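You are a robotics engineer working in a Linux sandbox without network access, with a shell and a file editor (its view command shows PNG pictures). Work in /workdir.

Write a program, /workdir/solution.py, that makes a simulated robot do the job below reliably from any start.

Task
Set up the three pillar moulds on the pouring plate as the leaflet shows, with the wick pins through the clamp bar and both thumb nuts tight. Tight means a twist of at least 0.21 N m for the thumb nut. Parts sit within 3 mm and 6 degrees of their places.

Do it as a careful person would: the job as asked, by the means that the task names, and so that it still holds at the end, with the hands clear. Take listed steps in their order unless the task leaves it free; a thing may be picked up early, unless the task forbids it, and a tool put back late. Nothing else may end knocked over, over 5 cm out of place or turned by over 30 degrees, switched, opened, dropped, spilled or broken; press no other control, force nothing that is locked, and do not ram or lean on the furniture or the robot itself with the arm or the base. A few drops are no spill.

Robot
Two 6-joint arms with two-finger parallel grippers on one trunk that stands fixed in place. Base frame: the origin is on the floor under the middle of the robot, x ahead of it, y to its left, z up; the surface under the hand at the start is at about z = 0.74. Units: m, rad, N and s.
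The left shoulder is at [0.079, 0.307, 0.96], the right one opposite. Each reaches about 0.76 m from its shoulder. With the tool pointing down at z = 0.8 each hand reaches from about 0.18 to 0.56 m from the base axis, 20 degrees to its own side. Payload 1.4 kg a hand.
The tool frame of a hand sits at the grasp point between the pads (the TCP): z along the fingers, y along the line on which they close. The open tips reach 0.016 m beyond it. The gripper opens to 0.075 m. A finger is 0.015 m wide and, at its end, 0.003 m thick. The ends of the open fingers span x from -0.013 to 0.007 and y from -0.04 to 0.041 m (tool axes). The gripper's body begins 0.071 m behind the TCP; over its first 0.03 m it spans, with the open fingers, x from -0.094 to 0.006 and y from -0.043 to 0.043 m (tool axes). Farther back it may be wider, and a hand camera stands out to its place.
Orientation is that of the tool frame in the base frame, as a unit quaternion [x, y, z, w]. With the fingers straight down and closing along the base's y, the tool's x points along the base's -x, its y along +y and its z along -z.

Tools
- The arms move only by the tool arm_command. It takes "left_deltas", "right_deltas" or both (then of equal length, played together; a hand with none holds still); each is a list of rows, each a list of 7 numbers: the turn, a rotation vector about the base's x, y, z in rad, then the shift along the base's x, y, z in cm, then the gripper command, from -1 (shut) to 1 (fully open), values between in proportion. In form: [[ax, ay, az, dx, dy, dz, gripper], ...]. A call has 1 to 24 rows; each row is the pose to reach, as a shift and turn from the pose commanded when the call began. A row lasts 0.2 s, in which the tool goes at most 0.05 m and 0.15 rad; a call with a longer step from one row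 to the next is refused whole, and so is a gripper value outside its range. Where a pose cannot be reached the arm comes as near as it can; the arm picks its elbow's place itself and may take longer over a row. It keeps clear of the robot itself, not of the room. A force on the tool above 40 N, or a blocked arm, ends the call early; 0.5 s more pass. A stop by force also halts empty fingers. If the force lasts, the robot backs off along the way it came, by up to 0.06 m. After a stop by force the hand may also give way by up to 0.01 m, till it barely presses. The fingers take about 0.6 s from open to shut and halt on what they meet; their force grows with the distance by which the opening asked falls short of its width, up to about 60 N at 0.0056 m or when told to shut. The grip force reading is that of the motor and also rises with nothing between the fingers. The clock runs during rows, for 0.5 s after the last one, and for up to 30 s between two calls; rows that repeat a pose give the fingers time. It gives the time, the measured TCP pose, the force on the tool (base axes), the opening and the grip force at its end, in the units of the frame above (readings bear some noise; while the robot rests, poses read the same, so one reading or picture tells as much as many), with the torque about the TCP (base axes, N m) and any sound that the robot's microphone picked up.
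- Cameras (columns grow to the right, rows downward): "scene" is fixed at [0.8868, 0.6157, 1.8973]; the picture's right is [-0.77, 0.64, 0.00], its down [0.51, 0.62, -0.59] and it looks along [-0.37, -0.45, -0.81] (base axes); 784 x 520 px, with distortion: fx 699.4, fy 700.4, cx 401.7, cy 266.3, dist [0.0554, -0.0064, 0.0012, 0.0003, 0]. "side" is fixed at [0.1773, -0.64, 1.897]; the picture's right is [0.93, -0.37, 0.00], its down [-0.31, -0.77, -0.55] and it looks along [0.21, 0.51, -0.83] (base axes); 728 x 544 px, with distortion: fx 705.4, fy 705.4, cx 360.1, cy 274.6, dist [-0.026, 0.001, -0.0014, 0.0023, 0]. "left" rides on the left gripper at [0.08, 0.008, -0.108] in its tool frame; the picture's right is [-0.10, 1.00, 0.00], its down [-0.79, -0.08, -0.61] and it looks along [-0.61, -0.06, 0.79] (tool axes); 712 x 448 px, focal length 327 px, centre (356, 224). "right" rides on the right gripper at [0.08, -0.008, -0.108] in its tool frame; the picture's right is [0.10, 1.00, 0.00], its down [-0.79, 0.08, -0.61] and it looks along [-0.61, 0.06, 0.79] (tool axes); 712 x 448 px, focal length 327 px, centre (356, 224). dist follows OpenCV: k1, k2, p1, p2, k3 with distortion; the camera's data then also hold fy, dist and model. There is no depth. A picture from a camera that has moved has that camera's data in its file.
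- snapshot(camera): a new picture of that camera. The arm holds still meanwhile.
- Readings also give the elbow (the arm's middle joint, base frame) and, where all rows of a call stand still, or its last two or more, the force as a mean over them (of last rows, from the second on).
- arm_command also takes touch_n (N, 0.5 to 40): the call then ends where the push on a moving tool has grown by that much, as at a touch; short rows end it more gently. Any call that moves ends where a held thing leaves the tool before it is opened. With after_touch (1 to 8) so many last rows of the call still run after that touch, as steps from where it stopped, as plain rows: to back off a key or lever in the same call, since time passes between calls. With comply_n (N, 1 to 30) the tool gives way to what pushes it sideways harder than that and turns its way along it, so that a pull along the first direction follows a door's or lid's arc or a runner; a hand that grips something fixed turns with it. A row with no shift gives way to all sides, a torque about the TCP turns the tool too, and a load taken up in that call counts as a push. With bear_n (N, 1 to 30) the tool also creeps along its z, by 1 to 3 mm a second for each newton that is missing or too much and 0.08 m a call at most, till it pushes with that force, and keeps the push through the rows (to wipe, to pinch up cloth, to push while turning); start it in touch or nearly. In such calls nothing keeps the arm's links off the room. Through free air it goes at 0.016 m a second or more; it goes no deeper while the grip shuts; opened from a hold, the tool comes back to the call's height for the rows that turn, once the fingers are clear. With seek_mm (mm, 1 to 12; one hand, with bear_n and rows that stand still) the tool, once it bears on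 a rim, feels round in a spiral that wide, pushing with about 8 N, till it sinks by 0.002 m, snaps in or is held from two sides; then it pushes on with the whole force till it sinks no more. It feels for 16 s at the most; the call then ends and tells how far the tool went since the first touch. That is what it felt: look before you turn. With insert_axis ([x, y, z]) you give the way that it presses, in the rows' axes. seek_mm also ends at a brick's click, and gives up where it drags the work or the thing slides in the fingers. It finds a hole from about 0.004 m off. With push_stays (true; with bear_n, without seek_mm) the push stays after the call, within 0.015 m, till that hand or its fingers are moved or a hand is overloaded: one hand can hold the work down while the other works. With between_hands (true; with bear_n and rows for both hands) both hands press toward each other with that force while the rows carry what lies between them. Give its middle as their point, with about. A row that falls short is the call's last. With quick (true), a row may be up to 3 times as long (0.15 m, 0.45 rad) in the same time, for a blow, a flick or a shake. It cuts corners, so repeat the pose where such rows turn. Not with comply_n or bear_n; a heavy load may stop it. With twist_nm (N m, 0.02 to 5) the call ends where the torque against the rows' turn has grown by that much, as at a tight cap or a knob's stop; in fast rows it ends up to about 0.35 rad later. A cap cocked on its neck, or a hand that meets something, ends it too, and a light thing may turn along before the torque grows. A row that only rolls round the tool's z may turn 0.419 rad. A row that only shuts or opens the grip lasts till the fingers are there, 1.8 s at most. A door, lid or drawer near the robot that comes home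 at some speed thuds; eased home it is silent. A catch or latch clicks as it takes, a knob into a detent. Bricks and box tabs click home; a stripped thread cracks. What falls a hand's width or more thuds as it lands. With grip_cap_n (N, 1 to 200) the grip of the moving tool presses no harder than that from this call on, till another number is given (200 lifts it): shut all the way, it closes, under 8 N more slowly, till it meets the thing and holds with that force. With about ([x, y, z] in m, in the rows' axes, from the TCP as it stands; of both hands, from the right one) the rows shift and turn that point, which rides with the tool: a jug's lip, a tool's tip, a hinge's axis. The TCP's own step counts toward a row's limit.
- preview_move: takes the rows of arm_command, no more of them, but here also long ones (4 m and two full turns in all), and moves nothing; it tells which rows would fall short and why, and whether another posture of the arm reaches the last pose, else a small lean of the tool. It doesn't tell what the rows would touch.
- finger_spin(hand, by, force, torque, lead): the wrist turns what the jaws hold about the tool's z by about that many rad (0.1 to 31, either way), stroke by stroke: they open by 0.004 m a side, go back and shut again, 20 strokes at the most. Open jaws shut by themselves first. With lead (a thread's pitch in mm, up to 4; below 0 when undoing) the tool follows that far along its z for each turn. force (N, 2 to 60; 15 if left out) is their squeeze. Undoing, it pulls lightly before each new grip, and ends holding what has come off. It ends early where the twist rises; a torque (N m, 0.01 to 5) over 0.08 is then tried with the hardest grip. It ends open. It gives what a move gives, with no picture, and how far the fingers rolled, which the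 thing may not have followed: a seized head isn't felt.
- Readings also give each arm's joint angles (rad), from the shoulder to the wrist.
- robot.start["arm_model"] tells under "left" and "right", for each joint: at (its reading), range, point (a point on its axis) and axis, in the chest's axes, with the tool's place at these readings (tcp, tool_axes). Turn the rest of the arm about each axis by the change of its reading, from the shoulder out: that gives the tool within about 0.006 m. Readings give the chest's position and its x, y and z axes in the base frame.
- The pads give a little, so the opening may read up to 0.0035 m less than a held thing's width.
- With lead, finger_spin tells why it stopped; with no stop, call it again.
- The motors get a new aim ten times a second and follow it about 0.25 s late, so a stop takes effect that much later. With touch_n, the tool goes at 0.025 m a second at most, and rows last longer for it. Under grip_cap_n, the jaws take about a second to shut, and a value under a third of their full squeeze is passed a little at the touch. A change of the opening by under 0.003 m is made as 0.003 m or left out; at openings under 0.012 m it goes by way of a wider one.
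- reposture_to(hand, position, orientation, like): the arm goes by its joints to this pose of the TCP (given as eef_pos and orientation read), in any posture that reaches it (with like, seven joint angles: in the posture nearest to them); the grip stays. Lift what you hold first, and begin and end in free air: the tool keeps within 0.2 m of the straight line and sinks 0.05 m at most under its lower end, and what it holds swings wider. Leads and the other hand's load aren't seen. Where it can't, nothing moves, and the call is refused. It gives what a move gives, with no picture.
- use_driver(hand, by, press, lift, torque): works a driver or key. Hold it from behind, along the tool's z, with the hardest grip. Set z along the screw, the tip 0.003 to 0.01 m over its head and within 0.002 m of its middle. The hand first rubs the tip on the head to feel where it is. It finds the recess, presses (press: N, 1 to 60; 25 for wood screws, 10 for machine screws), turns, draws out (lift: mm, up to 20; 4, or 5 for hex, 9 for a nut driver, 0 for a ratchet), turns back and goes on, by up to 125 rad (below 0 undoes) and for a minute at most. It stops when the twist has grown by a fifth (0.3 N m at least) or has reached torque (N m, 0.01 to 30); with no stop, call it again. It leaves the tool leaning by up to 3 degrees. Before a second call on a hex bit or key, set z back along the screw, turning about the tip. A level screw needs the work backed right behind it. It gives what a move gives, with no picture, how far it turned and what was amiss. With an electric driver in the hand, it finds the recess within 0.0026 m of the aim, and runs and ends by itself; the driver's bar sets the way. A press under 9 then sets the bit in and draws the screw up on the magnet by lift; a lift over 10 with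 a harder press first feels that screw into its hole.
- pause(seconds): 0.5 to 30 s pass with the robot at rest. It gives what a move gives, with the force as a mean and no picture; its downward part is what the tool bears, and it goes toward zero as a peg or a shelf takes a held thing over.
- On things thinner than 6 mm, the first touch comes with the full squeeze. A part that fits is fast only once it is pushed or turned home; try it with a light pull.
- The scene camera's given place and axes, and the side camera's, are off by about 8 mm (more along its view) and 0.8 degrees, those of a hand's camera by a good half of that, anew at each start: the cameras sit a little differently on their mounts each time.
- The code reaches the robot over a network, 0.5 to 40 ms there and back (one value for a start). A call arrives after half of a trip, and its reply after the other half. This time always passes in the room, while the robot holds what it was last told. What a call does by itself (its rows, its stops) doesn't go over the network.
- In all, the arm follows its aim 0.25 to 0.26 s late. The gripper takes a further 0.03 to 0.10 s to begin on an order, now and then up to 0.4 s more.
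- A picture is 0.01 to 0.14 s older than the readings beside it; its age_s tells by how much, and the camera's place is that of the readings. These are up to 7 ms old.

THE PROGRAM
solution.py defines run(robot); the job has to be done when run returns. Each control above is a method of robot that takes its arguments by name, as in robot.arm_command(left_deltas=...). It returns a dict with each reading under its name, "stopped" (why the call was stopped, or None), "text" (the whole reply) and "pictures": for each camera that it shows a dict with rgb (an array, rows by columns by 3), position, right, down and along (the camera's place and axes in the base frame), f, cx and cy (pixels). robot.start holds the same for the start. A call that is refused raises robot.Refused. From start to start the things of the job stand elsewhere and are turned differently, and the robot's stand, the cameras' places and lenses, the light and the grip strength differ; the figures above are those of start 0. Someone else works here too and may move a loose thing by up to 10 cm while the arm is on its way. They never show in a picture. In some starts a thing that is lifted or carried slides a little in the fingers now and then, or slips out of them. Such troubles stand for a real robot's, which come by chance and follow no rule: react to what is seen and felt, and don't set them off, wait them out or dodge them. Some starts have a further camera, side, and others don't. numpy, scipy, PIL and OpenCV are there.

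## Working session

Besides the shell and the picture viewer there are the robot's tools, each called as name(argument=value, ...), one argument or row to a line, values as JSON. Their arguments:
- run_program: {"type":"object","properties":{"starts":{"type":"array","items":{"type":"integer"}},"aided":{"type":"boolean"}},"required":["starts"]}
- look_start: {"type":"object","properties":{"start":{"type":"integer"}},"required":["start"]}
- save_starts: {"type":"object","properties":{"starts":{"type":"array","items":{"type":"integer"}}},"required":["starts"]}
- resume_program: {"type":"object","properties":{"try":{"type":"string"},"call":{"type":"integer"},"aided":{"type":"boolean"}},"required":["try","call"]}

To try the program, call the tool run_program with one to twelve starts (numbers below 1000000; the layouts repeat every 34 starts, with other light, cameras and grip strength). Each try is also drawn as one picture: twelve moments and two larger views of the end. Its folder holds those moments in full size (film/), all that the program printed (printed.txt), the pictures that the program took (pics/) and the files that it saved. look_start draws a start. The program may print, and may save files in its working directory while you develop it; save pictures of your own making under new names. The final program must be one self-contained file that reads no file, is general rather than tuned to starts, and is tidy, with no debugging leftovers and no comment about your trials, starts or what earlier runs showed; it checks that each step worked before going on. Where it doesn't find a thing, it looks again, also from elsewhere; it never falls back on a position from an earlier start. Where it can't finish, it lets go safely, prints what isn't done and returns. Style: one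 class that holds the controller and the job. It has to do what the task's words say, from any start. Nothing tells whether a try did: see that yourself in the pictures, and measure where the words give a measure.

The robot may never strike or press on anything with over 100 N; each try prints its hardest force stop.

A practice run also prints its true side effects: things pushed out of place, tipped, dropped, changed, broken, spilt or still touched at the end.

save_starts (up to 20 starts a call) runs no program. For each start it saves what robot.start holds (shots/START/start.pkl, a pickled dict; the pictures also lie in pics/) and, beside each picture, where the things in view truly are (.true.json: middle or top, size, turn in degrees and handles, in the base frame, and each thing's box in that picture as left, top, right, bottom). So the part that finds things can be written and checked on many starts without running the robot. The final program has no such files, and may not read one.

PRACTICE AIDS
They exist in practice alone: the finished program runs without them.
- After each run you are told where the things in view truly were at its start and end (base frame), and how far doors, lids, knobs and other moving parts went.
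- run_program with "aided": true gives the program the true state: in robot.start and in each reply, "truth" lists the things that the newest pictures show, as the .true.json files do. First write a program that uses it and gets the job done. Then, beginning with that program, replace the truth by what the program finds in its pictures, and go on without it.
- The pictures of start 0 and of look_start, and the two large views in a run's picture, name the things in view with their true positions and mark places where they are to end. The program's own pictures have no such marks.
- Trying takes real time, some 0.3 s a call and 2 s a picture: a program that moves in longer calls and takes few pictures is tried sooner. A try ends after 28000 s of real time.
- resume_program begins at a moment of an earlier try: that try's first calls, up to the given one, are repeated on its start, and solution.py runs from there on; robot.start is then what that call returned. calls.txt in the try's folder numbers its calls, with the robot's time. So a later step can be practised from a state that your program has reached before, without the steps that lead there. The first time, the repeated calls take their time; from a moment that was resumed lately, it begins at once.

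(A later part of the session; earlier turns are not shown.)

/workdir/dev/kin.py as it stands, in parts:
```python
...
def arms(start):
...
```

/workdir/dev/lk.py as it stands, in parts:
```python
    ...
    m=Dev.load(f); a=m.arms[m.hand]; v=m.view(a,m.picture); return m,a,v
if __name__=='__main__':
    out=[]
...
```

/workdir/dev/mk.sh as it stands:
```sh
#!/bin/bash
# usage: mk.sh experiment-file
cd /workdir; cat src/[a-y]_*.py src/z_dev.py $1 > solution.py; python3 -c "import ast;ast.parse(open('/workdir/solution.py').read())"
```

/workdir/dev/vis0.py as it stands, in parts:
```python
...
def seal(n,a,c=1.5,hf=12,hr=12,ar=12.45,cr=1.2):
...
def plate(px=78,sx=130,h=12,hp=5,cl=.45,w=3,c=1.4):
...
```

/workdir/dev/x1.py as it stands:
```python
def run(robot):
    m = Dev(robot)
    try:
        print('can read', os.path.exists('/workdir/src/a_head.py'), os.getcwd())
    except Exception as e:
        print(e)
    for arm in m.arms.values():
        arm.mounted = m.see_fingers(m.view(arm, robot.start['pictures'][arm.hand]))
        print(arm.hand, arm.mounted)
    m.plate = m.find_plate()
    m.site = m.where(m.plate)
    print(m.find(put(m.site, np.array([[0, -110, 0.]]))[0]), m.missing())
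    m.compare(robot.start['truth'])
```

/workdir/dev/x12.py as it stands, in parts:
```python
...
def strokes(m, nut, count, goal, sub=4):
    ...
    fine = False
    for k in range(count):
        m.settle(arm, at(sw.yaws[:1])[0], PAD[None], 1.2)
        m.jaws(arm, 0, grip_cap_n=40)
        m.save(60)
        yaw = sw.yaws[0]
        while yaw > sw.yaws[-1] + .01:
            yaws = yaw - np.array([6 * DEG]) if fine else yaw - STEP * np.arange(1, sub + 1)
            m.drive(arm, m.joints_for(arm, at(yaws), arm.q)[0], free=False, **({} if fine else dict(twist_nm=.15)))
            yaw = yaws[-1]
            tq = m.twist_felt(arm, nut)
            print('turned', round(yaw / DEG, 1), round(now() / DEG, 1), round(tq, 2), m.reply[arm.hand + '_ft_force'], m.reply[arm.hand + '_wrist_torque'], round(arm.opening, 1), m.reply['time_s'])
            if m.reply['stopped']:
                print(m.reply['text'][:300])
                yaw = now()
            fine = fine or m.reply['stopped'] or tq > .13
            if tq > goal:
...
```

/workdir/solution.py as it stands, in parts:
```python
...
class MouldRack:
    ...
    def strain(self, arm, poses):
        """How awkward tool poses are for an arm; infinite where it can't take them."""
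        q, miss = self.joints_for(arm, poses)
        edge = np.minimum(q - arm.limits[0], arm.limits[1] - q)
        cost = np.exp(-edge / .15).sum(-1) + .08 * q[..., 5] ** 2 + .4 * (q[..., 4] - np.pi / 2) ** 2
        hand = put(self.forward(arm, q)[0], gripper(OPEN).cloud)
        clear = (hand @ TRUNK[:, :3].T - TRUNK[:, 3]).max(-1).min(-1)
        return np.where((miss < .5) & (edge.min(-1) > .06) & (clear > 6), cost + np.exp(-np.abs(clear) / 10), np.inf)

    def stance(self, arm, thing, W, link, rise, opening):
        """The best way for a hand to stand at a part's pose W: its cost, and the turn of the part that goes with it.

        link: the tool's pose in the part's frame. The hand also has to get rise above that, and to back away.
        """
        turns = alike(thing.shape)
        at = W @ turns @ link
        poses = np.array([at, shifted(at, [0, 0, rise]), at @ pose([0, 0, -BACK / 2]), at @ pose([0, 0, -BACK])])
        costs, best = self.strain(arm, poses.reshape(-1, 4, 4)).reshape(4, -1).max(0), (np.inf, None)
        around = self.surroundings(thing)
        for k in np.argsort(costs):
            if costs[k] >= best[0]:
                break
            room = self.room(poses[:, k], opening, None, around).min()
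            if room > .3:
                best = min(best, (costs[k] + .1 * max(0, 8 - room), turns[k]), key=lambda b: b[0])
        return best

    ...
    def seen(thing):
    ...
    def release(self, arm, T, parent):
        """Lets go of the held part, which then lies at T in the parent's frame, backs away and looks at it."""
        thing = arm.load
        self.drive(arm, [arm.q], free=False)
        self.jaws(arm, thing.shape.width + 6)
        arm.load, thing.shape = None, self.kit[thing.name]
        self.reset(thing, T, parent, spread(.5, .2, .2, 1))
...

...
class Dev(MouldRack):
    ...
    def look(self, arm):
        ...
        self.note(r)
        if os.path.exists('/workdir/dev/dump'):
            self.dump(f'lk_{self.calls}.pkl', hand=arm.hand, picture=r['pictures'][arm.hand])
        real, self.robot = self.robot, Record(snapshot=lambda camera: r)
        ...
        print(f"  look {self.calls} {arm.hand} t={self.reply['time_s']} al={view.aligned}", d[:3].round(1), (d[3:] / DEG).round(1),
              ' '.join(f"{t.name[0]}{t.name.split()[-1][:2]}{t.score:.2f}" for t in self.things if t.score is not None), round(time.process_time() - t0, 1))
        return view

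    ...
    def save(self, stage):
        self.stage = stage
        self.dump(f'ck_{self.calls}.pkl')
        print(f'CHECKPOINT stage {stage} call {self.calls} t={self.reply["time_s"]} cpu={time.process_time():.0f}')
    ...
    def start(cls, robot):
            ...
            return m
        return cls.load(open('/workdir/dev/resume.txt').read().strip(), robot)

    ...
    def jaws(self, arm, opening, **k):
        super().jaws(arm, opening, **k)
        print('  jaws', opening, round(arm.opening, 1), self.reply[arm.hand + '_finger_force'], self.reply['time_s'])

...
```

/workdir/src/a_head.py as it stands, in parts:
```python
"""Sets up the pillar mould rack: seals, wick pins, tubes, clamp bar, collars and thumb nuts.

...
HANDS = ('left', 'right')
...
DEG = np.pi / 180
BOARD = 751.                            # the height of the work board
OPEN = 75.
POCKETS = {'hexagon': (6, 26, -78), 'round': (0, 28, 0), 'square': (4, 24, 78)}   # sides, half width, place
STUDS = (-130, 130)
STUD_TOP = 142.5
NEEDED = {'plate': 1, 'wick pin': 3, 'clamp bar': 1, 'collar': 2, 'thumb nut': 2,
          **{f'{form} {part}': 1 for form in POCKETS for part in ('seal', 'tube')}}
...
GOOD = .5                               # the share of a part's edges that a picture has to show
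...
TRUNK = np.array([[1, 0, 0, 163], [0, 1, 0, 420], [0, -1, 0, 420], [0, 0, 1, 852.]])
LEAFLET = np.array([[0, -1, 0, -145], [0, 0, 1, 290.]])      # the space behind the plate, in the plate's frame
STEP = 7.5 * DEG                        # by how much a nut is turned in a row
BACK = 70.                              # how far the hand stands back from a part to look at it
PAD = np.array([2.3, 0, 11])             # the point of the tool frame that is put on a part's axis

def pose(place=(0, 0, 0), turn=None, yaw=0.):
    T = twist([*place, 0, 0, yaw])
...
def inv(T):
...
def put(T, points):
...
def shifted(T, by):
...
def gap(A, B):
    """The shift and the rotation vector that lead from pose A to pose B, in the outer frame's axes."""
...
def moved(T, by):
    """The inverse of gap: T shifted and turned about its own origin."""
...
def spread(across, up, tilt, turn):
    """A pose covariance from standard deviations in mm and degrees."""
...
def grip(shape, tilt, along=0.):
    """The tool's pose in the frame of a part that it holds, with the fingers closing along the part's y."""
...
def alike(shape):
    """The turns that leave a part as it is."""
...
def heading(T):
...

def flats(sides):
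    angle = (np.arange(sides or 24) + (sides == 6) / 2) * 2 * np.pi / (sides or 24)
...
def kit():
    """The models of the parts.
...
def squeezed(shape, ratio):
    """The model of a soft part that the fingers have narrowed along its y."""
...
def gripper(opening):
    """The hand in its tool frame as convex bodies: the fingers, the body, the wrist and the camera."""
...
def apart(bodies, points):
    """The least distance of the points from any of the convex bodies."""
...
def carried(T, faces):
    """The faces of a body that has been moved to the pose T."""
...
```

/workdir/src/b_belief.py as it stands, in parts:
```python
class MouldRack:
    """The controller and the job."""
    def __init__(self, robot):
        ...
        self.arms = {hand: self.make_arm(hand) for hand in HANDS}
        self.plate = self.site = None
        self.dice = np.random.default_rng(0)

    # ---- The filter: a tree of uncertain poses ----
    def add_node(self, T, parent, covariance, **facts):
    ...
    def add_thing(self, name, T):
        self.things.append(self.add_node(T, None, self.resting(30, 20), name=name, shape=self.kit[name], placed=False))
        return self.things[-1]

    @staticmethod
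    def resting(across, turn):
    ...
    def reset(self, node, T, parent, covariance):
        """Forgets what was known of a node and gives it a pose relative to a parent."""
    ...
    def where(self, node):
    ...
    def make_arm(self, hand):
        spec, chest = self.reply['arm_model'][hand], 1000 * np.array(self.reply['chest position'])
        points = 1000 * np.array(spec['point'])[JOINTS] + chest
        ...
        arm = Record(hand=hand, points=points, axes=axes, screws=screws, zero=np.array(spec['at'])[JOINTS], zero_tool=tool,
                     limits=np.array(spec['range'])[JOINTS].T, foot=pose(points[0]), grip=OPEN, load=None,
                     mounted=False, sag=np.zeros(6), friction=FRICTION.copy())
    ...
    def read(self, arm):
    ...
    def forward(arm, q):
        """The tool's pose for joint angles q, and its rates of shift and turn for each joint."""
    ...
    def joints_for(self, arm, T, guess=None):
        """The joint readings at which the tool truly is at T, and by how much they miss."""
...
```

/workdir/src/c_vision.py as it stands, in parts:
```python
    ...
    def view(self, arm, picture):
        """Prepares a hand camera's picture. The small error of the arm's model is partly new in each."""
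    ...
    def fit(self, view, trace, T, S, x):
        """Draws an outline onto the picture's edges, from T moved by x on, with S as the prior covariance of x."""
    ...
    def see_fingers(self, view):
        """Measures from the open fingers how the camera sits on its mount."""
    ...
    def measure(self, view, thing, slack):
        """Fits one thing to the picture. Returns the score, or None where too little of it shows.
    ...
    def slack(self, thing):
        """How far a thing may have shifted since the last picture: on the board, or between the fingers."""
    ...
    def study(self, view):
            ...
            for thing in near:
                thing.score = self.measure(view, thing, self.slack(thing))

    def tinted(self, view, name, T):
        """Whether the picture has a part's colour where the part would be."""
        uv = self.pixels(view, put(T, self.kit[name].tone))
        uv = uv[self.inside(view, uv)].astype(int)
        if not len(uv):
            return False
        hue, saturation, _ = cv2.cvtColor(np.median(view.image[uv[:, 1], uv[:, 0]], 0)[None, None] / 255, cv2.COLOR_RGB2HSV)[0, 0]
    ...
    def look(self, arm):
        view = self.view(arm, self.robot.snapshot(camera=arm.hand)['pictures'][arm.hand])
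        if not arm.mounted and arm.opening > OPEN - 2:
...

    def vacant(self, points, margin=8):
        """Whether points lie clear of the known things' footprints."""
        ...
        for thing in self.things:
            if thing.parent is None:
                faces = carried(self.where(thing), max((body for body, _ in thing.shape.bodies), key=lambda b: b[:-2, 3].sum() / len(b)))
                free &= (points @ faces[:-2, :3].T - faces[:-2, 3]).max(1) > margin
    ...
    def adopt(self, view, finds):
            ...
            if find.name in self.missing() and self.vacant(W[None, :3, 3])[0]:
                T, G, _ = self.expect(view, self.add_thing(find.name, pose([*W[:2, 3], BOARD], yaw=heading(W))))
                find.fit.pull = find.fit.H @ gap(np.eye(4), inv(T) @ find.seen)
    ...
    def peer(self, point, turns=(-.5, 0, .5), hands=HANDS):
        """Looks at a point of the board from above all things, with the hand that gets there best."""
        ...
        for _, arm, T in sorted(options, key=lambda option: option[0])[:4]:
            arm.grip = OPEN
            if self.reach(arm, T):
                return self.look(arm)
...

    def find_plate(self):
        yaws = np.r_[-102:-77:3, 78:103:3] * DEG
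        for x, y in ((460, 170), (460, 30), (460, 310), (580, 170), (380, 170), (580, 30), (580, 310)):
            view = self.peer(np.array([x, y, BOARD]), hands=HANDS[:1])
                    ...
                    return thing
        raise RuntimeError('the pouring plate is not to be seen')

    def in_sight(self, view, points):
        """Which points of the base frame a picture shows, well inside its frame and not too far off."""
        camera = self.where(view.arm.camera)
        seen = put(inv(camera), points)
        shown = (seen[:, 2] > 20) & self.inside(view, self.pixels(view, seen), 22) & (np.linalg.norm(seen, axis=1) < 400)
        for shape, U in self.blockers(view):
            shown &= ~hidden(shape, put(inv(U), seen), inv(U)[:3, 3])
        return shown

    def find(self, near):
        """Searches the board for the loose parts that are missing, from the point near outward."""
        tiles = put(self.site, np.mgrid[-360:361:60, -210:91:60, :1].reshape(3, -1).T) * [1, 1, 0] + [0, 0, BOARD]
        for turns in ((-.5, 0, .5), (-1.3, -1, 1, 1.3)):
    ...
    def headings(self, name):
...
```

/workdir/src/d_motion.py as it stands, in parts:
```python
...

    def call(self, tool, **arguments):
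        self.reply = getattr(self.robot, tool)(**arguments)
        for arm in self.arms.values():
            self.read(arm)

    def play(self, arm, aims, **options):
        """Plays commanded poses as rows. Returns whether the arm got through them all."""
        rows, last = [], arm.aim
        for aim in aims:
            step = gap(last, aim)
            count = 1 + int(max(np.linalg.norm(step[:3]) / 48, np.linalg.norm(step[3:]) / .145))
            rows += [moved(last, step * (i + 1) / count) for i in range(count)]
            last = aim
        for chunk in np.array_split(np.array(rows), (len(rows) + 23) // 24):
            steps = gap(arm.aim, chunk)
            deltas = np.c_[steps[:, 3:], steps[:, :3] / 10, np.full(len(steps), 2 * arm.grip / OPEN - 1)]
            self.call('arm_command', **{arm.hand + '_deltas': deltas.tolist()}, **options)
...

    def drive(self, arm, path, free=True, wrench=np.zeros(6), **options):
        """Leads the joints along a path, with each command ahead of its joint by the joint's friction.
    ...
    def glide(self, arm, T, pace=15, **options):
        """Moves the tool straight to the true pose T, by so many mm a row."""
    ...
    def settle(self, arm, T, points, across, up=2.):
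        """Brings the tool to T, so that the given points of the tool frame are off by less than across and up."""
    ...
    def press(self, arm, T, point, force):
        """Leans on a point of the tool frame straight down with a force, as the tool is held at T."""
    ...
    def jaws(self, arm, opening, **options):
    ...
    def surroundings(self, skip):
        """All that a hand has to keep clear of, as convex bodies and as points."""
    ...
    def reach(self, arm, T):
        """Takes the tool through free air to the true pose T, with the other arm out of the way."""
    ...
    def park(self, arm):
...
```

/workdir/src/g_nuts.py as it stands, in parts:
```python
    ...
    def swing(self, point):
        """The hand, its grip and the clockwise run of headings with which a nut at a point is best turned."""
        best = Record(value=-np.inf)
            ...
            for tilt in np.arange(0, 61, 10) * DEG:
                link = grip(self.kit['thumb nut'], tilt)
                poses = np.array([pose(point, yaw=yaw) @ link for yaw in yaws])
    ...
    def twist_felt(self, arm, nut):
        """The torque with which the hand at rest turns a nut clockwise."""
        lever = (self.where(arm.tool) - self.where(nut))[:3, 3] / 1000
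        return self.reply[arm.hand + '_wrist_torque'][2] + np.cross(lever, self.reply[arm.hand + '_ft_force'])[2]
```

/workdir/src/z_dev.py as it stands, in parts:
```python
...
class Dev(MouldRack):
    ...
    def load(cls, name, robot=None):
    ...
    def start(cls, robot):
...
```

```bash
cd /workdir; cp -r src dev/src_v1; cat > src/e_plan.py <<'EOF'

    # ---- Planning ----

    def strain(self, arm, poses):
        """How awkward tool poses are for an arm; infinite where it can't take them."""
        q, miss = self.joints_for(arm, poses)
        edge = np.minimum(q - arm.limits[0], arm.limits[1] - q)
        cost = np.exp(-edge / .15).sum(-1) + .08 * q[..., 5] ** 2 + .4 * (q[..., 4] - np.pi / 2) ** 2
        hand = put(self.forward(arm, q)[0], gripper(OPEN).cloud)
        clear = (hand @ TRUNK[:, :3].T - TRUNK[:, 3]).max(-1).min(-1)
        return np.where((miss < .5) & (edge.min(-1) > .06) & (clear > 6), cost + np.exp(-np.abs(clear) / 10), np.inf)

    def stance(self, arm, thing, W, link, rise, opening):
        """The best way for a hand to stand at a part's pose W: its cost, and the turn of the part that goes with it.

        link: the tool's pose in the part's frame. The hand also has to get rise above that, and to back away.
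        """
        turns = alike(thing.shape)
        at = W @ turns @ link
        poses = np.array([at, shifted(at, [0, 0, rise]), at @ pose([0, 0, -BACK / 2]), at @ pose([0, 0, -BACK])])
        costs, best = self.strain(arm, poses.reshape(-1, 4, 4)).reshape(4, -1).max(0), (np.inf, None)
        around = self.surroundings(thing)
        for k in np.argsort(costs):
            if costs[k] >= best[0]:
                break
            room = self.room(poses[:, k], opening, None, around).min()
            if room > .3:
                best = min(best, (costs[k] + .1 * max(0, 8 - room), turns[k]), key=lambda b: b[0])
        return best

    def plan(self, thing, source, goal, rise):
        """The hand and the grip with which a part can both be taken at one pose and be set down at another."""
        shape, best = thing.shape, Record(cost=np.inf)
        for tilt in np.arange(0, 61, 10) * DEG:
            for along in (0, -30, 30) if shape.sides == 2 else (0,):
                link, price = grip(shape, tilt, along), 2 * tilt + abs(along) / 50
                for arm in self.arms.values() if price < best.cost else ():
                    cost = price + self.stance(arm, thing, goal, link, rise, shape.width + 6)[0]
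                    if cost < best.cost:
                        more, turn = self.stance(arm, thing, source, link, 20, min(shape.width + 18, OPEN))
                        if cost + more < best.cost:
                            best = Record(cost=cost + more, arm=arm, link=link, turn=turn)
        return best

    def spots(self, thing, near):
        """Poses on the board where a part would have room, the nearest to a point first."""
        places = put(self.site, np.mgrid[-330:331:30, -180:61:30, :1].reshape(3, -1).T) * [1, 1, 0] + [0, 0, BOARD]
        for place in places[np.argsort(np.linalg.norm(places - near, axis=1))]:
            W = pose(place, yaw=heading(self.site))
            cloud = put(W, thing.shape.cloud)
            if self.vacant(cloud, 30, thing).all() and np.abs(put(inv(self.site), cloud)[:, 0]).max() < 360:
                yield W

    def swing(self, point):
        """The hand, its grip and the clockwise run of headings with which a nut at a point is best turned."""
        best = Record(value=-np.inf)
        for arm in self.arms.values():
            yaws = np.arctan2(*(point - arm.points[0])[1::-1]) - np.arange(-20, 21) * STEP
            for tilt in np.arange(0, 61, 10) * DEG:
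                link = grip(self.kit['thumb nut'], tilt)
                poses = np.array([pose(point, yaw=yaw) @ link for yaw in yaws])
                costs = np.maximum(self.strain(arm, poses), self.strain(arm, poses @ pose([0, 0, -30])))
                for count in (4, 8, 12, 16, 20):
                    worst = np.lib.stride_tricks.sliding_window_view(costs, count + 1).max(1)
                    value = 1.5 * np.log(count) - worst.min() - 2 * tilt
                    if value > best.value:
                        best = Record(value=value, arm=arm, link=link, yaws=yaws[worst.argmin():][:count + 1])
        return best
EOF
cat > src/f_job.py <<'EOF'

    # ---- Handling ----

    def sight(self, arm, thing):
        """Takes a picture that has to show a thing."""
        self.look(arm)
        if not seen(thing) and thing is not arm.load and not thing.placed:
            self.forget(thing)
        require(seen(thing), f'the {thing.name} is not where it was')

    def grasp(self, thing, plan, lean=0):
        """Shuts a hand on a part. lean: the force with which the fingertips first feel for what lies under them."""
        arm, shape = plan.arm, thing.shape

        def target(back):
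            return self.where(thing) @ plan.turn @ plan.link @ pose([0, 0, -back])

        require(plan.cost < np.inf, f'the {thing.name} is out of reach')
        arm.grip = min(shape.width + 30, OPEN)
        require(self.reach(arm, target(BACK)), f'the way to the {thing.name} is blocked')
        self.sight(arm, thing)
        arm.grip = min(shape.width + 18, OPEN)
        self.glide(arm, target(16))
        self.sight(arm, thing)
        require(self.settle(arm, target(0), PAD[None], .7), f'the hand does not get round the {thing.name}')
        if lean:
            self.press(arm, target(0), PAD, lean)
        self.jaws(arm, 0, grip_cap_n=10 if shape.soft else 40)
        if not (.6 * shape.width if shape.soft else max(shape.width - 4.5, .5)) < arm.opening < shape.width + 2.5:
            self.jaws(arm, shape.width + 18)
            raise RuntimeError(f'the grip on the {thing.name} failed')
        if shape.soft:
            thing.shape = squeezed(shape, (arm.opening + 1.3) / shape.width)
        ideal = inv(plan.link)
        off = gap(ideal, inv(self.where(arm.tool)) @ self.where(thing) @ plan.turn) * [1, 0, 1, 0, 1, 0]
        self.reset(thing, moved(ideal, off), arm.tool, 0)
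        self.P[thing.block, thing.block] = self.slack(thing) / 2
        arm.load = thing

    def lift(self, arm):
        """Raises the held part straight up, till it is clear of the board or of all that stands on the plate."""
        W, rise = self.where(arm.load), 20
        if not self.vacant(W[None, :3, 3], 0)[0]:
            rise = np.clip(BOARD + SEATS[arm.load.name.split()[-1]].height + SEATS[arm.load.name.split()[-1]].over - W[2, 3], 5, 120)
        self.glide(arm, shifted(self.where(arm.tool), [0, 0, rise]), pace=8)

    def release(self, arm, T, parent, covariance):
        """Lets go of the held part, which then lies at T in the parent's frame, backs away and looks at it."""
        thing, arm.load = arm.load, None
        self.drive(arm, [arm.q], free=False)
        self.jaws(arm, thing.shape.width + 6)
        thing.shape = self.kit[thing.name]
        self.reset(thing, T, parent, covariance)
        self.back_off(arm)
        self.sight(arm, thing)

    def back_off(self, arm):
        return any(self.glide(arm, self.where(arm.tool) @ pose([0, 0, -back]), pace=12) for back in (BACK, BACK / 2))

    def put_down(self, arm, W):
        """Sets the held part on the board at the pose W."""
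        thing = arm.load
        turn = self.stance(arm, thing, W, inv(thing.T), 20, thing.shape.width + 6)[1]
        require(turn is not None and self.reach(arm, shifted(W @ turn @ inv(thing.T), [0, 0, 20])),
                f'the {thing.name} cannot be put down')
        self.look(arm)
        T = W @ turn @ inv(thing.T)
        self.glide(arm, T, pace=4, free=False)
        self.press(arm, T, thing.T[:3, 3], 4)
        self.release(arm, upright(self.where(thing)), None, self.resting(2, 2))

    def shift(self, thing, spots):
        """Moves a part to the first of the poses on the board that a hand can take it to."""
        for W in spots:
            plan = self.plan(thing, self.where(thing), W, 20)
            if plan.cost < np.inf:
                self.grasp(thing, plan)
                self.lift(plan.arm)
                return self.put_down(plan.arm, W)
        raise RuntimeError(f'the {thing.name} is out of reach')

    def lay_aside(self, arm):
        thing = arm.load
        self.put_down(arm, next((W for W in self.spots(thing, self.where(thing)[:3, 3])
                                 if self.stance(arm, thing, W, inv(thing.T), 20, thing.shape.width + 6)[1] is not None), self.site))

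    def fetch(self, name, seat, over):
        """Picks up a part with a hand that also gets to its seat, by way of the other hand if need be."""
        goal = self.where(self.plate) @ seat
        loose = sorted((t for t in self.things if t.name == name and not t.placed),
                       key=lambda t: np.linalg.norm(gap(goal, self.where(t))[:3]))
        require(loose, f'no {name} is to be seen')
        for thing in loose:
            plan = self.plan(thing, self.where(thing), goal, over)
            if plan.cost < np.inf:
                break
        else:
            self.shift(thing, (W for W in self.spots(thing, goal[:3, 3]) if self.plan(thing, W, goal, over).cost < np.inf))
            plan = self.plan(thing, self.where(thing), goal, over)
        self.grasp(thing, plan)
        self.lift(plan.arm)
        return plan.arm

    def short_of(self, thing, seat):
        """The shift and turn by which a part is off its seat on the plate."""
        return gap(self.where(self.plate) @ seat, self.where(thing))

    def insert(self, arm, seat, way):
        """Sets the held part into its seat, a pose in the plate's frame, and lets go of it."""
        thing = arm.load
        turn = self.stance(arm, thing, self.where(self.plate) @ seat, inv(thing.T), way.over, thing.shape.width + 6)[1]
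        if turn is None:
            self.lay_aside(arm)
            raise RuntimeError(f'the {thing.name} has to be taken anew')
        seat = seat @ turn

        def target(height):
            return self.where(self.plate) @ seat @ pose([0, 0, height]) @ inv(thing.T)

        def sight_both():
            self.sight(arm, thing)
            self.plate.astray = not any(seen(t) for t in self.things if t.placed or t is self.plate)
            require(not self.plate.astray, 'the plate is not where it was')

        require(self.reach(arm, shifted(target(way.over), self.site[:3, 1] * way.aside)), 'the way to the plate is blocked')
        sight_both()
        if way.over > way.entry + 30:
            self.glide(arm, target(way.entry + 14))
            sight_both()
        for _ in range(3):
            self.glide(arm, target(way.entry + 5), pace=5)
            sight_both()
            self.settle(arm, target(way.entry + 2.5), put(thing.T, thing.shape.feet), .6)
            self.glide(arm, target(max(way.entry - 11, -1)), pace=3, free=False)
            self.P[self.plate.block, self.plate.block] += spread(.3, 0, 0, .1)
            if way.entry > 12:
                if self.short_of(thing, seat)[2] > way.entry - 6:
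                    continue
                self.glide(arm, target(-1), pace=3, free=False)
            if way.force:
                self.press(arm, target(-1), thing.T[:3, 3], way.force)
            if self.short_of(thing, seat)[2] < way.short + 2:
                self.look(arm)
                if self.short_of(thing, seat)[2] < way.short:
                    break
        else:
            raise RuntimeError(f'the {thing.name} does not go home')
        if thing.shape.soft:
            self.press_flat(arm, target(-1))
        self.release(arm, seat, self.plate, spread(.5, way.short / 3, .5, 1))
        off = self.short_of(thing, seat)
        require(np.linalg.norm(off[:2]) < 2.5 and off[2] < way.short and np.linalg.norm(off[3:5]) < 3 * DEG,
                f'the {thing.name} does not sit in its place')
        return thing

    def press_flat(self, arm, T):
        """Loosens the grip on a seal and pushes it home with the fingertips."""
        seal, arm.load = arm.load, None
        self.jaws(arm, seal.shape.width + 3)
        self.press(arm, T, seal.T[:3, 3], 18)
        arm.load = seal

    # ---- The nuts ----

    def twist_felt(self, arm, nut):
        """The torque with which the hand at rest turns a nut clockwise."""
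        lever = (self.where(arm.tool) - self.where(nut))[:3, 3] / 1000
        return self.reply[arm.hand + '_wrist_torque'][2] + np.cross(lever, self.reply[arm.hand + '_ft_force'])[2]

    def around(self, nut, swing, yaws):
        """The tool's poses on a nut at some headings."""
        return np.array([pose(self.where(nut)[:3, 3] - [0, 0, .5], yaw=yaw) @ swing.link for yaw in yaws])

    def stroke(self, nut, swing, torque):
        """Turns the gripped nut through one swing, once it is snug in small steps. Returns whether it took the torque."""
        arm, yaw, step = swing.arm, swing.yaws[0], FINE
        for _ in range(60):
            turn = min(step if nut.snug else np.pi, yaw - swing.yaws[-1])
            if turn < DEG:
                break
            yaws = np.linspace(yaw, yaw - turn, 2 + int(turn / STEP - .01))[1:]
            through = self.drive(arm, self.joints_for(arm, self.around(nut, swing, yaws), arm.q)[0], free=False,
                                 **({'twist_nm': SNUG} if turn > FINE else {}))
            require(arm.opening > nut.shape.width - 4, 'the thumb nut slipped out of the grip')
            felt, low = self.twist_felt(arm, nut), nut.T[2, 3] < CLAMPED + 2
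            yaw = yaws[-1] if through else yaw + gap(self.around(nut, swing, [yaw])[0], self.where(arm.tool))[5]
            nut.snug |= low and (felt > SNUG or not through)
            if low and felt > torque:
                return True
            step = FINE if felt > .12 or not through else min(2 * step, 4 * STEP)
        return False

    def screw(self, nut, torque, height=-np.inf):
        """Turns a nut down, stroke by stroke, till it takes the torque or is at the height."""
        swing = self.swing(self.where(nut)[:3, 3])
        require(swing.value > -np.inf, 'a thumb nut is out of reach')
        arm = swing.arm
        arm.grip = nut.shape.width + 12
        require(self.reach(arm, self.around(nut, swing, swing.yaws)[0] @ pose([0, 0, -30])), 'the way to a thumb nut is blocked')
        for _ in range(45):
            self.P[nut.block, nut.block] += spread(0, .6, 0, 0)
            self.sight(arm, nut)
            if nut.T[2, 3] < height:
                break
            require(self.settle(arm, self.around(nut, swing, swing.yaws)[0], PAD[None], 1.2), 'the hand does not get round a thumb nut')
            self.jaws(arm, 0, grip_cap_n=200 if nut.snug else 40)
            try:
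                done = self.stroke(nut, swing, torque)
            finally:
                self.jaws(arm, nut.shape.width + 11)
            if done:
                break
            self.drive(arm, self.joints_for(arm, self.around(nut, swing, swing.yaws[-3::-2]), arm.q)[0], quick=True)
        else:
            raise RuntimeError('a thumb nut does not come tight')
        self.back_off(arm)
        self.sight(arm, nut)

    # ---- The job ----

    def survey(self):
        for arm in self.arms.values():
            arm.mounted = arm.mounted or self.see_fingers(self.view(arm, self.robot.start['pictures'][arm.hand]))
        self.plate = self.plate or self.find_plate()
        self.site = self.where(self.plate)
        self.find(put(self.site, np.array([[0, -110, 0.]]))[0])

    def draw_plate(self):
        """Draws the plate nearer where it stands too far off for a hand to set the bar on."""
        bar, way = self.named('clamp bar')[0], SEATS['bar']

        def cost(pull):
            seat = self.where(self.plate) @ pose([0, 5 - pull, way.height])
            return self.plan(bar, seat, seat, way.over).cost + pull / 20

        if cost(0) < np.inf:
            return
        W = self.where(self.plate) @ pose([0, -min(range(12, 73, 4), key=cost), 0])
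        for thing in self.things:
            if thing is not self.plate and apart([carried(W, self.plate.shape.bodies[0][0])], put(self.where(thing), thing.shape.cloud)) < 15:
                self.shift(thing, [W @ pose([0, -115, 0])] if thing is bar else self.spots(thing, self.site[:3, 3] - 150 * self.site[:3, 1]))
        plan = self.plan(self.plate, self.where(self.plate), W, 0)
        self.grasp(self.plate, plan, lean=3)
        arm, way = plan.arm, -W[:3, 1]
        goal = shifted(self.where(arm.tool), gap(self.where(self.plate), W)[:3] * [1, 1, 0])
        for force in range(2, 25, 2):
            self.glide(arm, goal, pace=5, free=False, wrench=np.r_[force * way, 0, 0, 0])
            if gap(self.where(arm.tool), goal)[:3] @ way < 2:
                break
        self.release(arm, upright(self.where(self.plate)), None, self.resting(3, 3))
        require(cost(5) < np.inf, 'the plate stands too far off')

    def named(self, name):
        things = [t for t in self.things if t.name == name]
        require(things, f'no {name} is to be seen')
        return things

    def mount(self, name, x):
        """Puts a part in its place, at x along the plate."""
        way = SEATS[name.split()[-1]]
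        under = [t for t in self.things if t.placed and t.shape.soft and abs(t.T[0, 3] - x) < 5]
        seat = under[0].T @ pose([0, 0, 12]) if way.height == 24 else pose([x, 0, way.height])
        arm = next((arm for arm in self.arms.values() if arm.load is not None), None) or self.fetch(name, seat, way.over)
        thing = self.insert(arm, seat, way)
        self.reset(thing, pose(seat[:3, 3], yaw=heading(thing.T)), self.plate, spread(.2, .05, .05, .5))
        thing.placed, thing.snug = True, False

    def tighten(self, x, *limits):
        self.screw(min(self.named('thumb nut'), key=lambda t: abs(t.T[0, 3] - x)), *limits)

    def steps(self):
        """The job in the leaflet's order: what each step achieves, and the step."""
        steps = [('parts found', self.survey), ('plate within reach', self.draw_plate)]
        for part in ('{} seal', 'wick pin', '{} tube'):
            steps += [(f'{part.format(form)} at the {form} pocket', partial(self.mount, part.format(form), x))
                      for form, (_, _, x) in POCKETS.items()]
        steps.append(('clamp bar on', partial(self.mount, 'clamp bar', 0)))
        for part in ('collar', 'thumb nut'):
            steps += [(f'{part} on the {side} stud', partial(self.mount, part, x)) for side, x in zip(HANDS, STUDS)]
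        left, right = STUDS
        return steps + [('left nut run down', partial(self.tighten, left, SNUG, CLAMPED + 1.1)),
                        ('right nut run down', partial(self.tighten, right, SNUG)),
                        ('left nut tight', partial(self.tighten, left, TIGHT)),
                        ('right nut tight', partial(self.tighten, right, TIGHT)),
                        ('left nut checked', partial(self.tighten, left, TIGHT))]

    def withdraw(self):
        """Takes the hands straight away from whatever they are near."""
        for arm in self.arms.values():
            if self.room([self.where(arm.tool)], arm.opening, arm.load, self.surroundings(arm.load))[0] < 15:
                self.back_off(arm) if arm.load is None else self.lift(arm)

    def catch_up(self):
        """Finds again what has left its place."""
        if self.plate is not None and self.plate.astray:
            self.find_plate_again()
        if self.lost:
            near, self.lost = self.lost[-1], []
            self.find(near)

    def attempt(self, step):
        """Does a step, and after a mishap does it again from a fresh look. Returns the last mishap if it stays undone."""
        trouble = None
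        for _ in range(6):
            try:
                if trouble:
                    self.withdraw()
                self.catch_up()
                return step()
            except (RuntimeError, self.robot.Refused) as error:
                trouble = error
        return trouble

    def let_go(self):
        self.withdraw()
        for arm in self.arms.values():
            if arm.load is not None:
                self.lay_aside(arm)
            require(self.park(arm), 'an arm cannot get clear')

    def run(self):
        steps = self.steps()
        for i, (_, step) in enumerate(steps):
            trouble = self.attempt(step)
            if trouble:
                print(f'Stopped, as {trouble}. Not done:', '; '.join(name for name, _ in steps[i:]))
                break
        trouble = self.attempt(self.let_go)
        if trouble:
            print(f'The hands are not clear, as {trouble}.')


def run(robot):
    MouldRack(robot).run()
EOF
rm src/g_nuts.py
```

```text
(no output)
```

```bash
cd /workdir; cat > dev/ed1.py <<'EOF'
import re
def sub(f, a, b, n=1):
    s=open(f).read(); assert s.count(a)>=1, (f,a); open(f,'w').write(s.replace(a,b) if n==0 else s.replace(a,b,n))
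if __name__=='__main__':
    H='src/a_head.py'
    sub(H,"NEEDED = {","""CLAMPED = 130.                          # the height of a tight nut over the board
# height: of the seat, entry: above it, where the part meets its guide, over: from where it comes down,
# force: that pushes it home, short: how far it may stay above the seat, aside: from where the seat is first seen
SEATS = {name: Record(**dict(zip(('height', 'entry', 'over', 'force', 'short', 'aside'), numbers))) for name, numbers in dict(
    seal=(12, 5, 22, 7, 2, 0), pin=(24, 8, 25, 7, 2, 0), tube=(24, 8, 118, 10, 2, 0), bar=(109, 33.5, 48, 7, 2, -45),
    collar=(121, 21.5, 38, 0, 3, 0), nut=(135, 7.5, 25, 6, 5.8, 0)).items()}
NEEDED = {""")
    sub(H,"STEP = 7.5 * DEG                        # by how much a nut is turned in a row\n",
        "STEP, FINE = 7.5 * DEG, 4 * DEG         # by how much a loose and a snug nut are turned in a row\nSNUG, TIGHT = .15, .33                  # torques in N m, the second with a margin for the joints' friction\n")
    sub(H,"def pose(place","""def require(condition, trouble):
    if not condition:
        raise RuntimeError(trouble)


def seen(thing):
    return thing.score is not None and thing.score > GOOD


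def pose(place""")
    sub(H,"def flats(sides)","""def upright(T):
    \"\"\"The pose of a part that stands on the board under T.\"\"\"
    return pose([*T[:2, 3], BOARD], yaw=heading(T))


def flats(sides)""")
    B='src/b_belief.py'
    sub(B,"        self.plate = self.site = None\n","        self.plate = self.site = None\n        self.lost, self.strayed = [], set()\n")
    sub(B,"""        self.things.append(self.add_node(T, None, self.resting(30, 20), name=name, shape=self.kit[name], placed=False))
        return self.things[-1]
""","""        self.things.append(self.add_node(T, None, self.resting(30, 20), name=name, shape=self.kit[name], score=None,
                                         placed=False, astray=False, snug=False))
        return self.things[-1]

    def forget(self, thing):
        \"\"\"Marks a thing that has left its place to be searched for.\"\"\"
        W = self.where(thing)
        if thing is self.plate:
            self.reset(thing, upright(W), None, self.resting(3, 3))
            thing.astray = True
        else:
            self.things = [t for t in self.things if t is not thing]
            self.lost.append(W[:3, 3])
        self.strayed.add(thing.name)
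""")
    sub(B,"grip=OPEN, load=None,","grip=OPEN, load=None, held=0.,")
    V='src/c_vision.py'
    sub(V,"""                thing.score = self.measure(view, thing, self.slack(thing))
""","""                thing.score = self.measure(view, thing, self.slack(thing))
                if thing.score is None or thing.score > GOOD or thing.placed or thing is self.plate:
                    continue
                if thing.parent is not None:
                    thing.score = self.measure(view, thing, 12 * self.slack(thing) + spread(0, 2, 2, 0))
                elif thing.score < GOOD / 2 and thing.name not in self.strayed:
                    self.forget(thing)
""")
    sub(V,"""    def vacant(self, points, margin=8):""","""    def vacant(self, points, margin=8, skip=None):""")
    sub(V,"""            if thing.parent is None:
                faces""","""            if thing.parent is None and thing is not skip:
                faces""")
    sub(V,"self.add_thing(find.name, pose([*W[:2, 3], BOARD], yaw=heading(W))))","self.add_thing(find.name, upright(W)))")
    sub(V,"            arm.grip = OPEN\n","            arm.grip = OPEN if arm.load is None else arm.grip\n")
    sub(V,"""        raise RuntimeError('the pouring plate is not to be seen')
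""","""        raise RuntimeError('the pouring plate is not to be seen')

    def find_plate_again(self):
        if self.peer(self.where(self.plate)[:3, 3]) and not seen(self.plate):
            rack = [t for t in self.things if t is self.plate or t.parent is self.plate]
            self.things = [t for t in self.things if not any(t is part for part in rack)]
            try:
                self.plate = self.find_plate(30)
            finally:
                self.things += [t for t in rack if t.parent is not None or t is self.plate]
            for thing in rack:
                thing.parent = thing.parent and self.plate
        self.plate.astray = False
""")
    sub(V,"""    def find_plate(self):
        yaws = np.r_[-102:-77:3, 78:103:3] * DEG
""","""    def find_plate(self, askew=12):
        \"\"\"Searches for the plate, which lies across the robot's way give or take so many degrees.\"\"\"
        yaws = np.add.outer([-90, 90], np.arange(-askew, askew + 1, 3)).ravel() * DEG
""")
    M='src/d_motion.py'
    sub(M,"""    def call(self, tool, **arguments):
        self.reply = getattr(self.robot, tool)(**arguments)
        for arm in self.arms.values():
            self.read(arm)
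""","""    def command(self, arm, aims, **options):
        \"\"\"One call with commanded poses as its rows. Returns whether the arm got through them all.\"\"\"
        steps = gap(arm.aim, aims)
        rows = np.c_[steps[:, 3:], steps[:, :3] / 10, np.full(len(steps), 2 * arm.grip / OPEN - 1)]
        self.reply = self.robot.arm_command(**{arm.hand + '_deltas': rows.tolist()}, **options)
        for each in self.arms.values():
            self.read(each)
        stop = self.reply['stopped'] or ''
        through = not stop and not any('reach' in key for key in self.reply)
        arm.aim = aims[-1] if through else arm.reading
        for each in self.arms.values():
            if each.load is not None and (each.opening < .6 * each.held or each is arm and 'left the tool' in stop):
                thing, each.load = each.load, None
                self.forget(thing)
                raise RuntimeError(f'the {thing.name} slipped out of the fingers')
        require(not stop or 'torque grew' in stop, f'the {arm.hand} arm was stopped')
        return through
""")
    s=open(M).read(); i=s.index("    def play(self"); j=s.index("    def drive(self")
    s=s[:i]+'''    def play(self, arm, aims, **options):
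        """Plays commanded poses, in as many rows and calls as they take."""
        rows, last = [], arm.aim
        for aim in aims:
            step = gap(last, aim)
            count = 1 + int(max(np.linalg.norm(step[:3]) / 48, np.linalg.norm(step[3:]) / .145) / (3 if 'quick' in options else 1))
            rows += [moved(last, step * (i + 1) / count) for i in range(count)]
            last = aim
        return all(self.command(arm, chunk, **options) for chunk in np.array_split(np.array(rows), (len(rows) + 23) // 24))

'''+s[j:]
    open(M,'w').write(s)
    P='src/e_plan.py'
    sub(P,"link, price = grip(shape, tilt, along), 2 * tilt + abs(along) / 50","link = pose(yaw=np.pi / 2 * (thing is self.plate)) @ grip(shape, tilt, along)\n                price = 2 * tilt + abs(along) / 50")
    J='src/f_job.py'
    sub(J,"        arm.load = thing\n\n    def lift","        arm.load, arm.held = thing, arm.opening\n\n    def lift")
    sub(J,"""        if not seen(thing) and thing is not arm.load and not thing.placed:
""","""        if not seen(thing) and not thing.placed:
""")
    sub(J,"""        self.sight(arm, thing)
        arm.grip = min(shape.width + 18, OPEN)
        self.glide(arm, target(16))
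        self.sight(arm, thing)
""","""        self.sight(arm, thing)
        require(not self.lost, 'something has been moved')
        arm.grip = min(shape.width + 18, OPEN)
        self.glide(arm, target(16))
        self.sight(arm, thing)
""")
    sub(J,"""            rise = np.clip(BOARD + SEATS[arm.load.name.split()[-1]].height + SEATS[arm.load.name.split()[-1]].over - W[2, 3], 5, 120)
""","""            way = SEATS[arm.load.name.split()[-1]]
            rise = np.clip(BOARD + way.height + way.over - W[2, 3], 5, 120)
""")
    sub(J,"""        def sight_both():
            self.sight(arm, thing)
""","""        def sight_both():
            self.look(arm)
""")
    sub(J,"""        self.release(arm, seat, self.plate, spread(.5, way.short / 3, .5, 1))
""","""        above = pose([0, 0, max(self.short_of(thing, seat)[2] - 1.5, 0)])
        self.release(arm, seat @ above, self.plate, spread(.5, way.short / 3, .5, 1))
""")
    sub(J,"""        self.reset(thing, pose(seat[:3, 3], yaw=heading(thing.T)), self.plate, spread(.2, .05, .05, .5))
        thing.placed, thing.snug = True, False
""","""        height = thing.T[2, 3] if name == 'thumb nut' else seat[2, 3]
        self.reset(thing, pose([*seat[:2, 3], height], yaw=heading(thing.T)), self.plate, spread(.2, .05, .05, .5))
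        thing.placed = True
""")
EOF
python3 dev/ed1.py
cat > src/z_dev.py <<'EOF'


import time, pickle, os, traceback
np.set_printoptions(precision=2, suppress=True, linewidth=220)
NM = lambda n: n.replace(' mould', '').replace('pouring ', '').replace('nylon ', '')
Base = MouldRack


class Dev(Base):
    calls = 0

    def __init__(self, robot):
        super().__init__(robot)
        self.note(robot.start)

    def note(self, r):
        self.now = r.get('truth') or []

    def command(self, arm, aims, **k):
        self.calls += 1
        try:
            return super().command(arm, aims, **k)
        finally:
            ex = {a: b for a, b in self.reply.items() if 'reach' in a or 'sound' in a}
            if self.reply['stopped'] or ex:
                print('   !', self.calls, self.reply['time_s'], self.reply['stopped'], ex, self.where(arm.tool)[:3, 3].round(), round(arm.opening, 1))

    def look(self, arm):
        t0 = time.process_time()
        r = self.robot.snapshot(camera=arm.hand)
        self.calls += 1
        self.note(r)
        if os.path.exists('/workdir/dev/dump'):
            self.dump(f'lk_{self.calls}.pkl', hand=arm.hand, picture=r['pictures'][arm.hand], truth=self.now)
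        real, self.robot = self.robot, Record(snapshot=lambda camera: r)
        C0 = self.where(arm.camera)
        L0 = arm.load and arm.load.T
        things = list(self.things)
        try:
            view = super().look(arm)
        finally:
            self.robot = real
        d = gap(C0, self.where(arm.camera))
        slid = '' if arm.load is None else f' slid {gap(L0, arm.load.T)[:3].round(1)} {(gap(L0, arm.load.T)[3:] / DEG).round(1)}'
        print(f"  look {self.calls} {arm.hand} t={self.reply['time_s']}{'' if view.aligned else ' UNALIGNED'}", d[:3].round(1), (d[3:] / DEG).round(1),
              ' '.join(f"{t.name[0]}{t.name.split()[-1][:2]}{t.score:.2f}" for t in things if t.score is not None), round(time.process_time() - t0, 1), slid)
        return view

    def adopt(self, view, finds):
        print('  finds', [(f.name, round(float(f.fit.score), 2), (self.where(view.arm.camera) @ f.seen)[:2, 3].round().tolist()) for f in sorted(finds, key=lambda f: -f.fit.score)], round(time.process_time()))
        super().adopt(view, finds)

    def forget(self, thing):
        print('  FORGET', thing.name, self.where(thing)[:3, 3].round(), thing.score)
        super().forget(thing)

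    def compare(self, things=None):
        for t in things or self.things:
            W = self.where(t)
            c = put(W, t.shape.middle)[0]
            cands = [x for x in self.now if NM(x['name']) == t.name]
            if cands:
                x = min(cands, key=lambda x: np.linalg.norm(1000 * np.array(x['centre']) - c))
                pl = [p for p in self.now if NM(p['name']) == 'plate']
                rel = pl and put(inv(pose([*(1000 * np.array(pl[0]['centre'][:2])), BOARD], yaw=heading(self.where(self.plate)))), 1000 * np.array([x['centre']]))[0].round(1)
                print('   cmp', t.name, c.round(1), (c - 1000 * np.array(x['centre'])).round(1), round(heading(W) / DEG, 1), x.get('yaw'), 'tilt', x.get('tilt'), 'rel', rel)

    def dump(self, name, **more):
        nodes = [t for t in self.nodes if hasattr(t, 'shape')]
        shapes = [t.shape for t in nodes]
        for t in nodes:
            t.shape = None if t.shape is self.kit[t.name] else t.shape
        d = {k: v for k, v in self.__dict__.items() if k not in ('robot', 'kit')}
        d['reply'] = {k: v for k, v in self.reply.items() if k != 'pictures'}
        pickle.dump({**d, **more}, open(name, 'wb'))
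        for t, shape in zip(nodes, shapes):
            t.shape = shape

    def save(self, stage):
        self.stage = stage
        self.dump(f'ck_{self.calls}.pkl')
        print(f'CHECKPOINT stage {stage} call {self.calls} t={self.reply["time_s"]} cpu={time.process_time():.0f} clock={time.strftime("%H:%M:%S")}')

    @classmethod
    def load(cls, name, robot=None):
        m = cls.__new__(cls)
        m.__dict__.update(pickle.load(open(name, 'rb')))
        m.robot, m.kit = robot, kit()
        for t in m.nodes:
            if hasattr(t, 'shape'):
                t.shape = t.shape or m.kit[t.name]
        return m

    @classmethod
    def start(cls, robot):
        if robot.start.get('time_s', 0) == 0 and 'arm_model' in robot.start:
            m = cls(robot)
            m.stage = 0
            return m
        return cls.load(open('/workdir/dev/resume.txt').read().strip(), robot)

    def settle(self, arm, T, points, *a):
        n = self.calls
        ok = super().settle(arm, T, points, *a)
        if not ok or self.calls - n > 3:
            print('  settle', ok, self.calls - n, (put(self.where(arm.tool), points) - put(T, points)).round(1).tolist(), 'sag', (1000 * arm.sag).round(), 'fr', (1000 * arm.friction).round())
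        return ok

    def jaws(self, arm, opening, **k):
        super().jaws(arm, opening, **k)
        if opening == 0:
            print('  jaws', round(arm.opening, 1), self.reply[arm.hand + '_finger_force'])

    def grasp(self, thing, plan, **k):
        if plan.cost < np.inf:
            print(' grasp', thing.name, round(plan.cost, 1), plan.arm.hand, round(np.arccos(-plan.link[2, 2]) / DEG))
        super().grasp(thing, plan, **k)

    def short_of(self, thing, seat):
        off = super().short_of(thing, seat)
        print('    off', off[:3].round(1), (off[3:] / DEG).round(1), [self.reply[h + '_ft_force'] for h in HANDS if self.arms[h].load is thing])
        return off

    def release(self, arm, *a):
        thing = arm.load
        try:
            super().release(arm, *a)
        finally:
            self.compare([thing])

    def twist_felt(self, arm, nut):
        tq = super().twist_felt(arm, nut)
        print(f'    twist {tq:.2f} yaw {heading(self.where(arm.tool)) / DEG:.0f} h {nut.T[2, 3] - CLAMPED:.1f}', self.reply[arm.hand + '_ft_force'], round(arm.opening, 1),
              [(x['centre'][2], x.get('yaw')) for x in self.now if x['name'][-3:] == 'nut'])
        return tq

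    def swing(self, point):
        s = super().swing(point)
        print(' swing', s.arm.hand, round(s.value, 1), (s.yaws[[0, -1]] / DEG).round(), round(np.arccos(-s.link[2, 2]) / DEG))
        return s

    def attempt(self, step):
        def logged():
            try:
                return step()
            except Exception as e:
                print(' TROUBLE', self.calls, self.reply['time_s'], repr(e))
                print('   truth', [(NM(x['name']), x['centre'], x.get('tilt')) for x in self.now])
                self.dump(f'tr_{self.calls}.pkl')
                raise
        return super().attempt(logged)

    def go(self, last=99):
        for i, (name, step) in enumerate(self.steps()):
            if self.stage <= i <= last:
                print('STEP', i, name)
                trouble = self.attempt(step)
                if trouble:
                    print('FAILED', name, trouble)
                    break
                self.save(i + 1)
        print('let go', self.attempt(self.let_go), self.reply['time_s'])
EOF
cat > dev/x2.py <<'EOF'


def run(robot):
    Dev.start(robot).go()
EOF
cat > dev/x3.py <<'EOF'


def run(robot):
    Dev.start(robot).go(4)
EOF
dev/mk.sh dev/x3.py; python3 -m pyflakes solution.py 2>&1 | head; du -sh runs; df -h /workdir | tail -1
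```

```text
python3.13: No module named pyflakes
650M	runs
/dev/vda        252G  2.4G   79G   3% /
```

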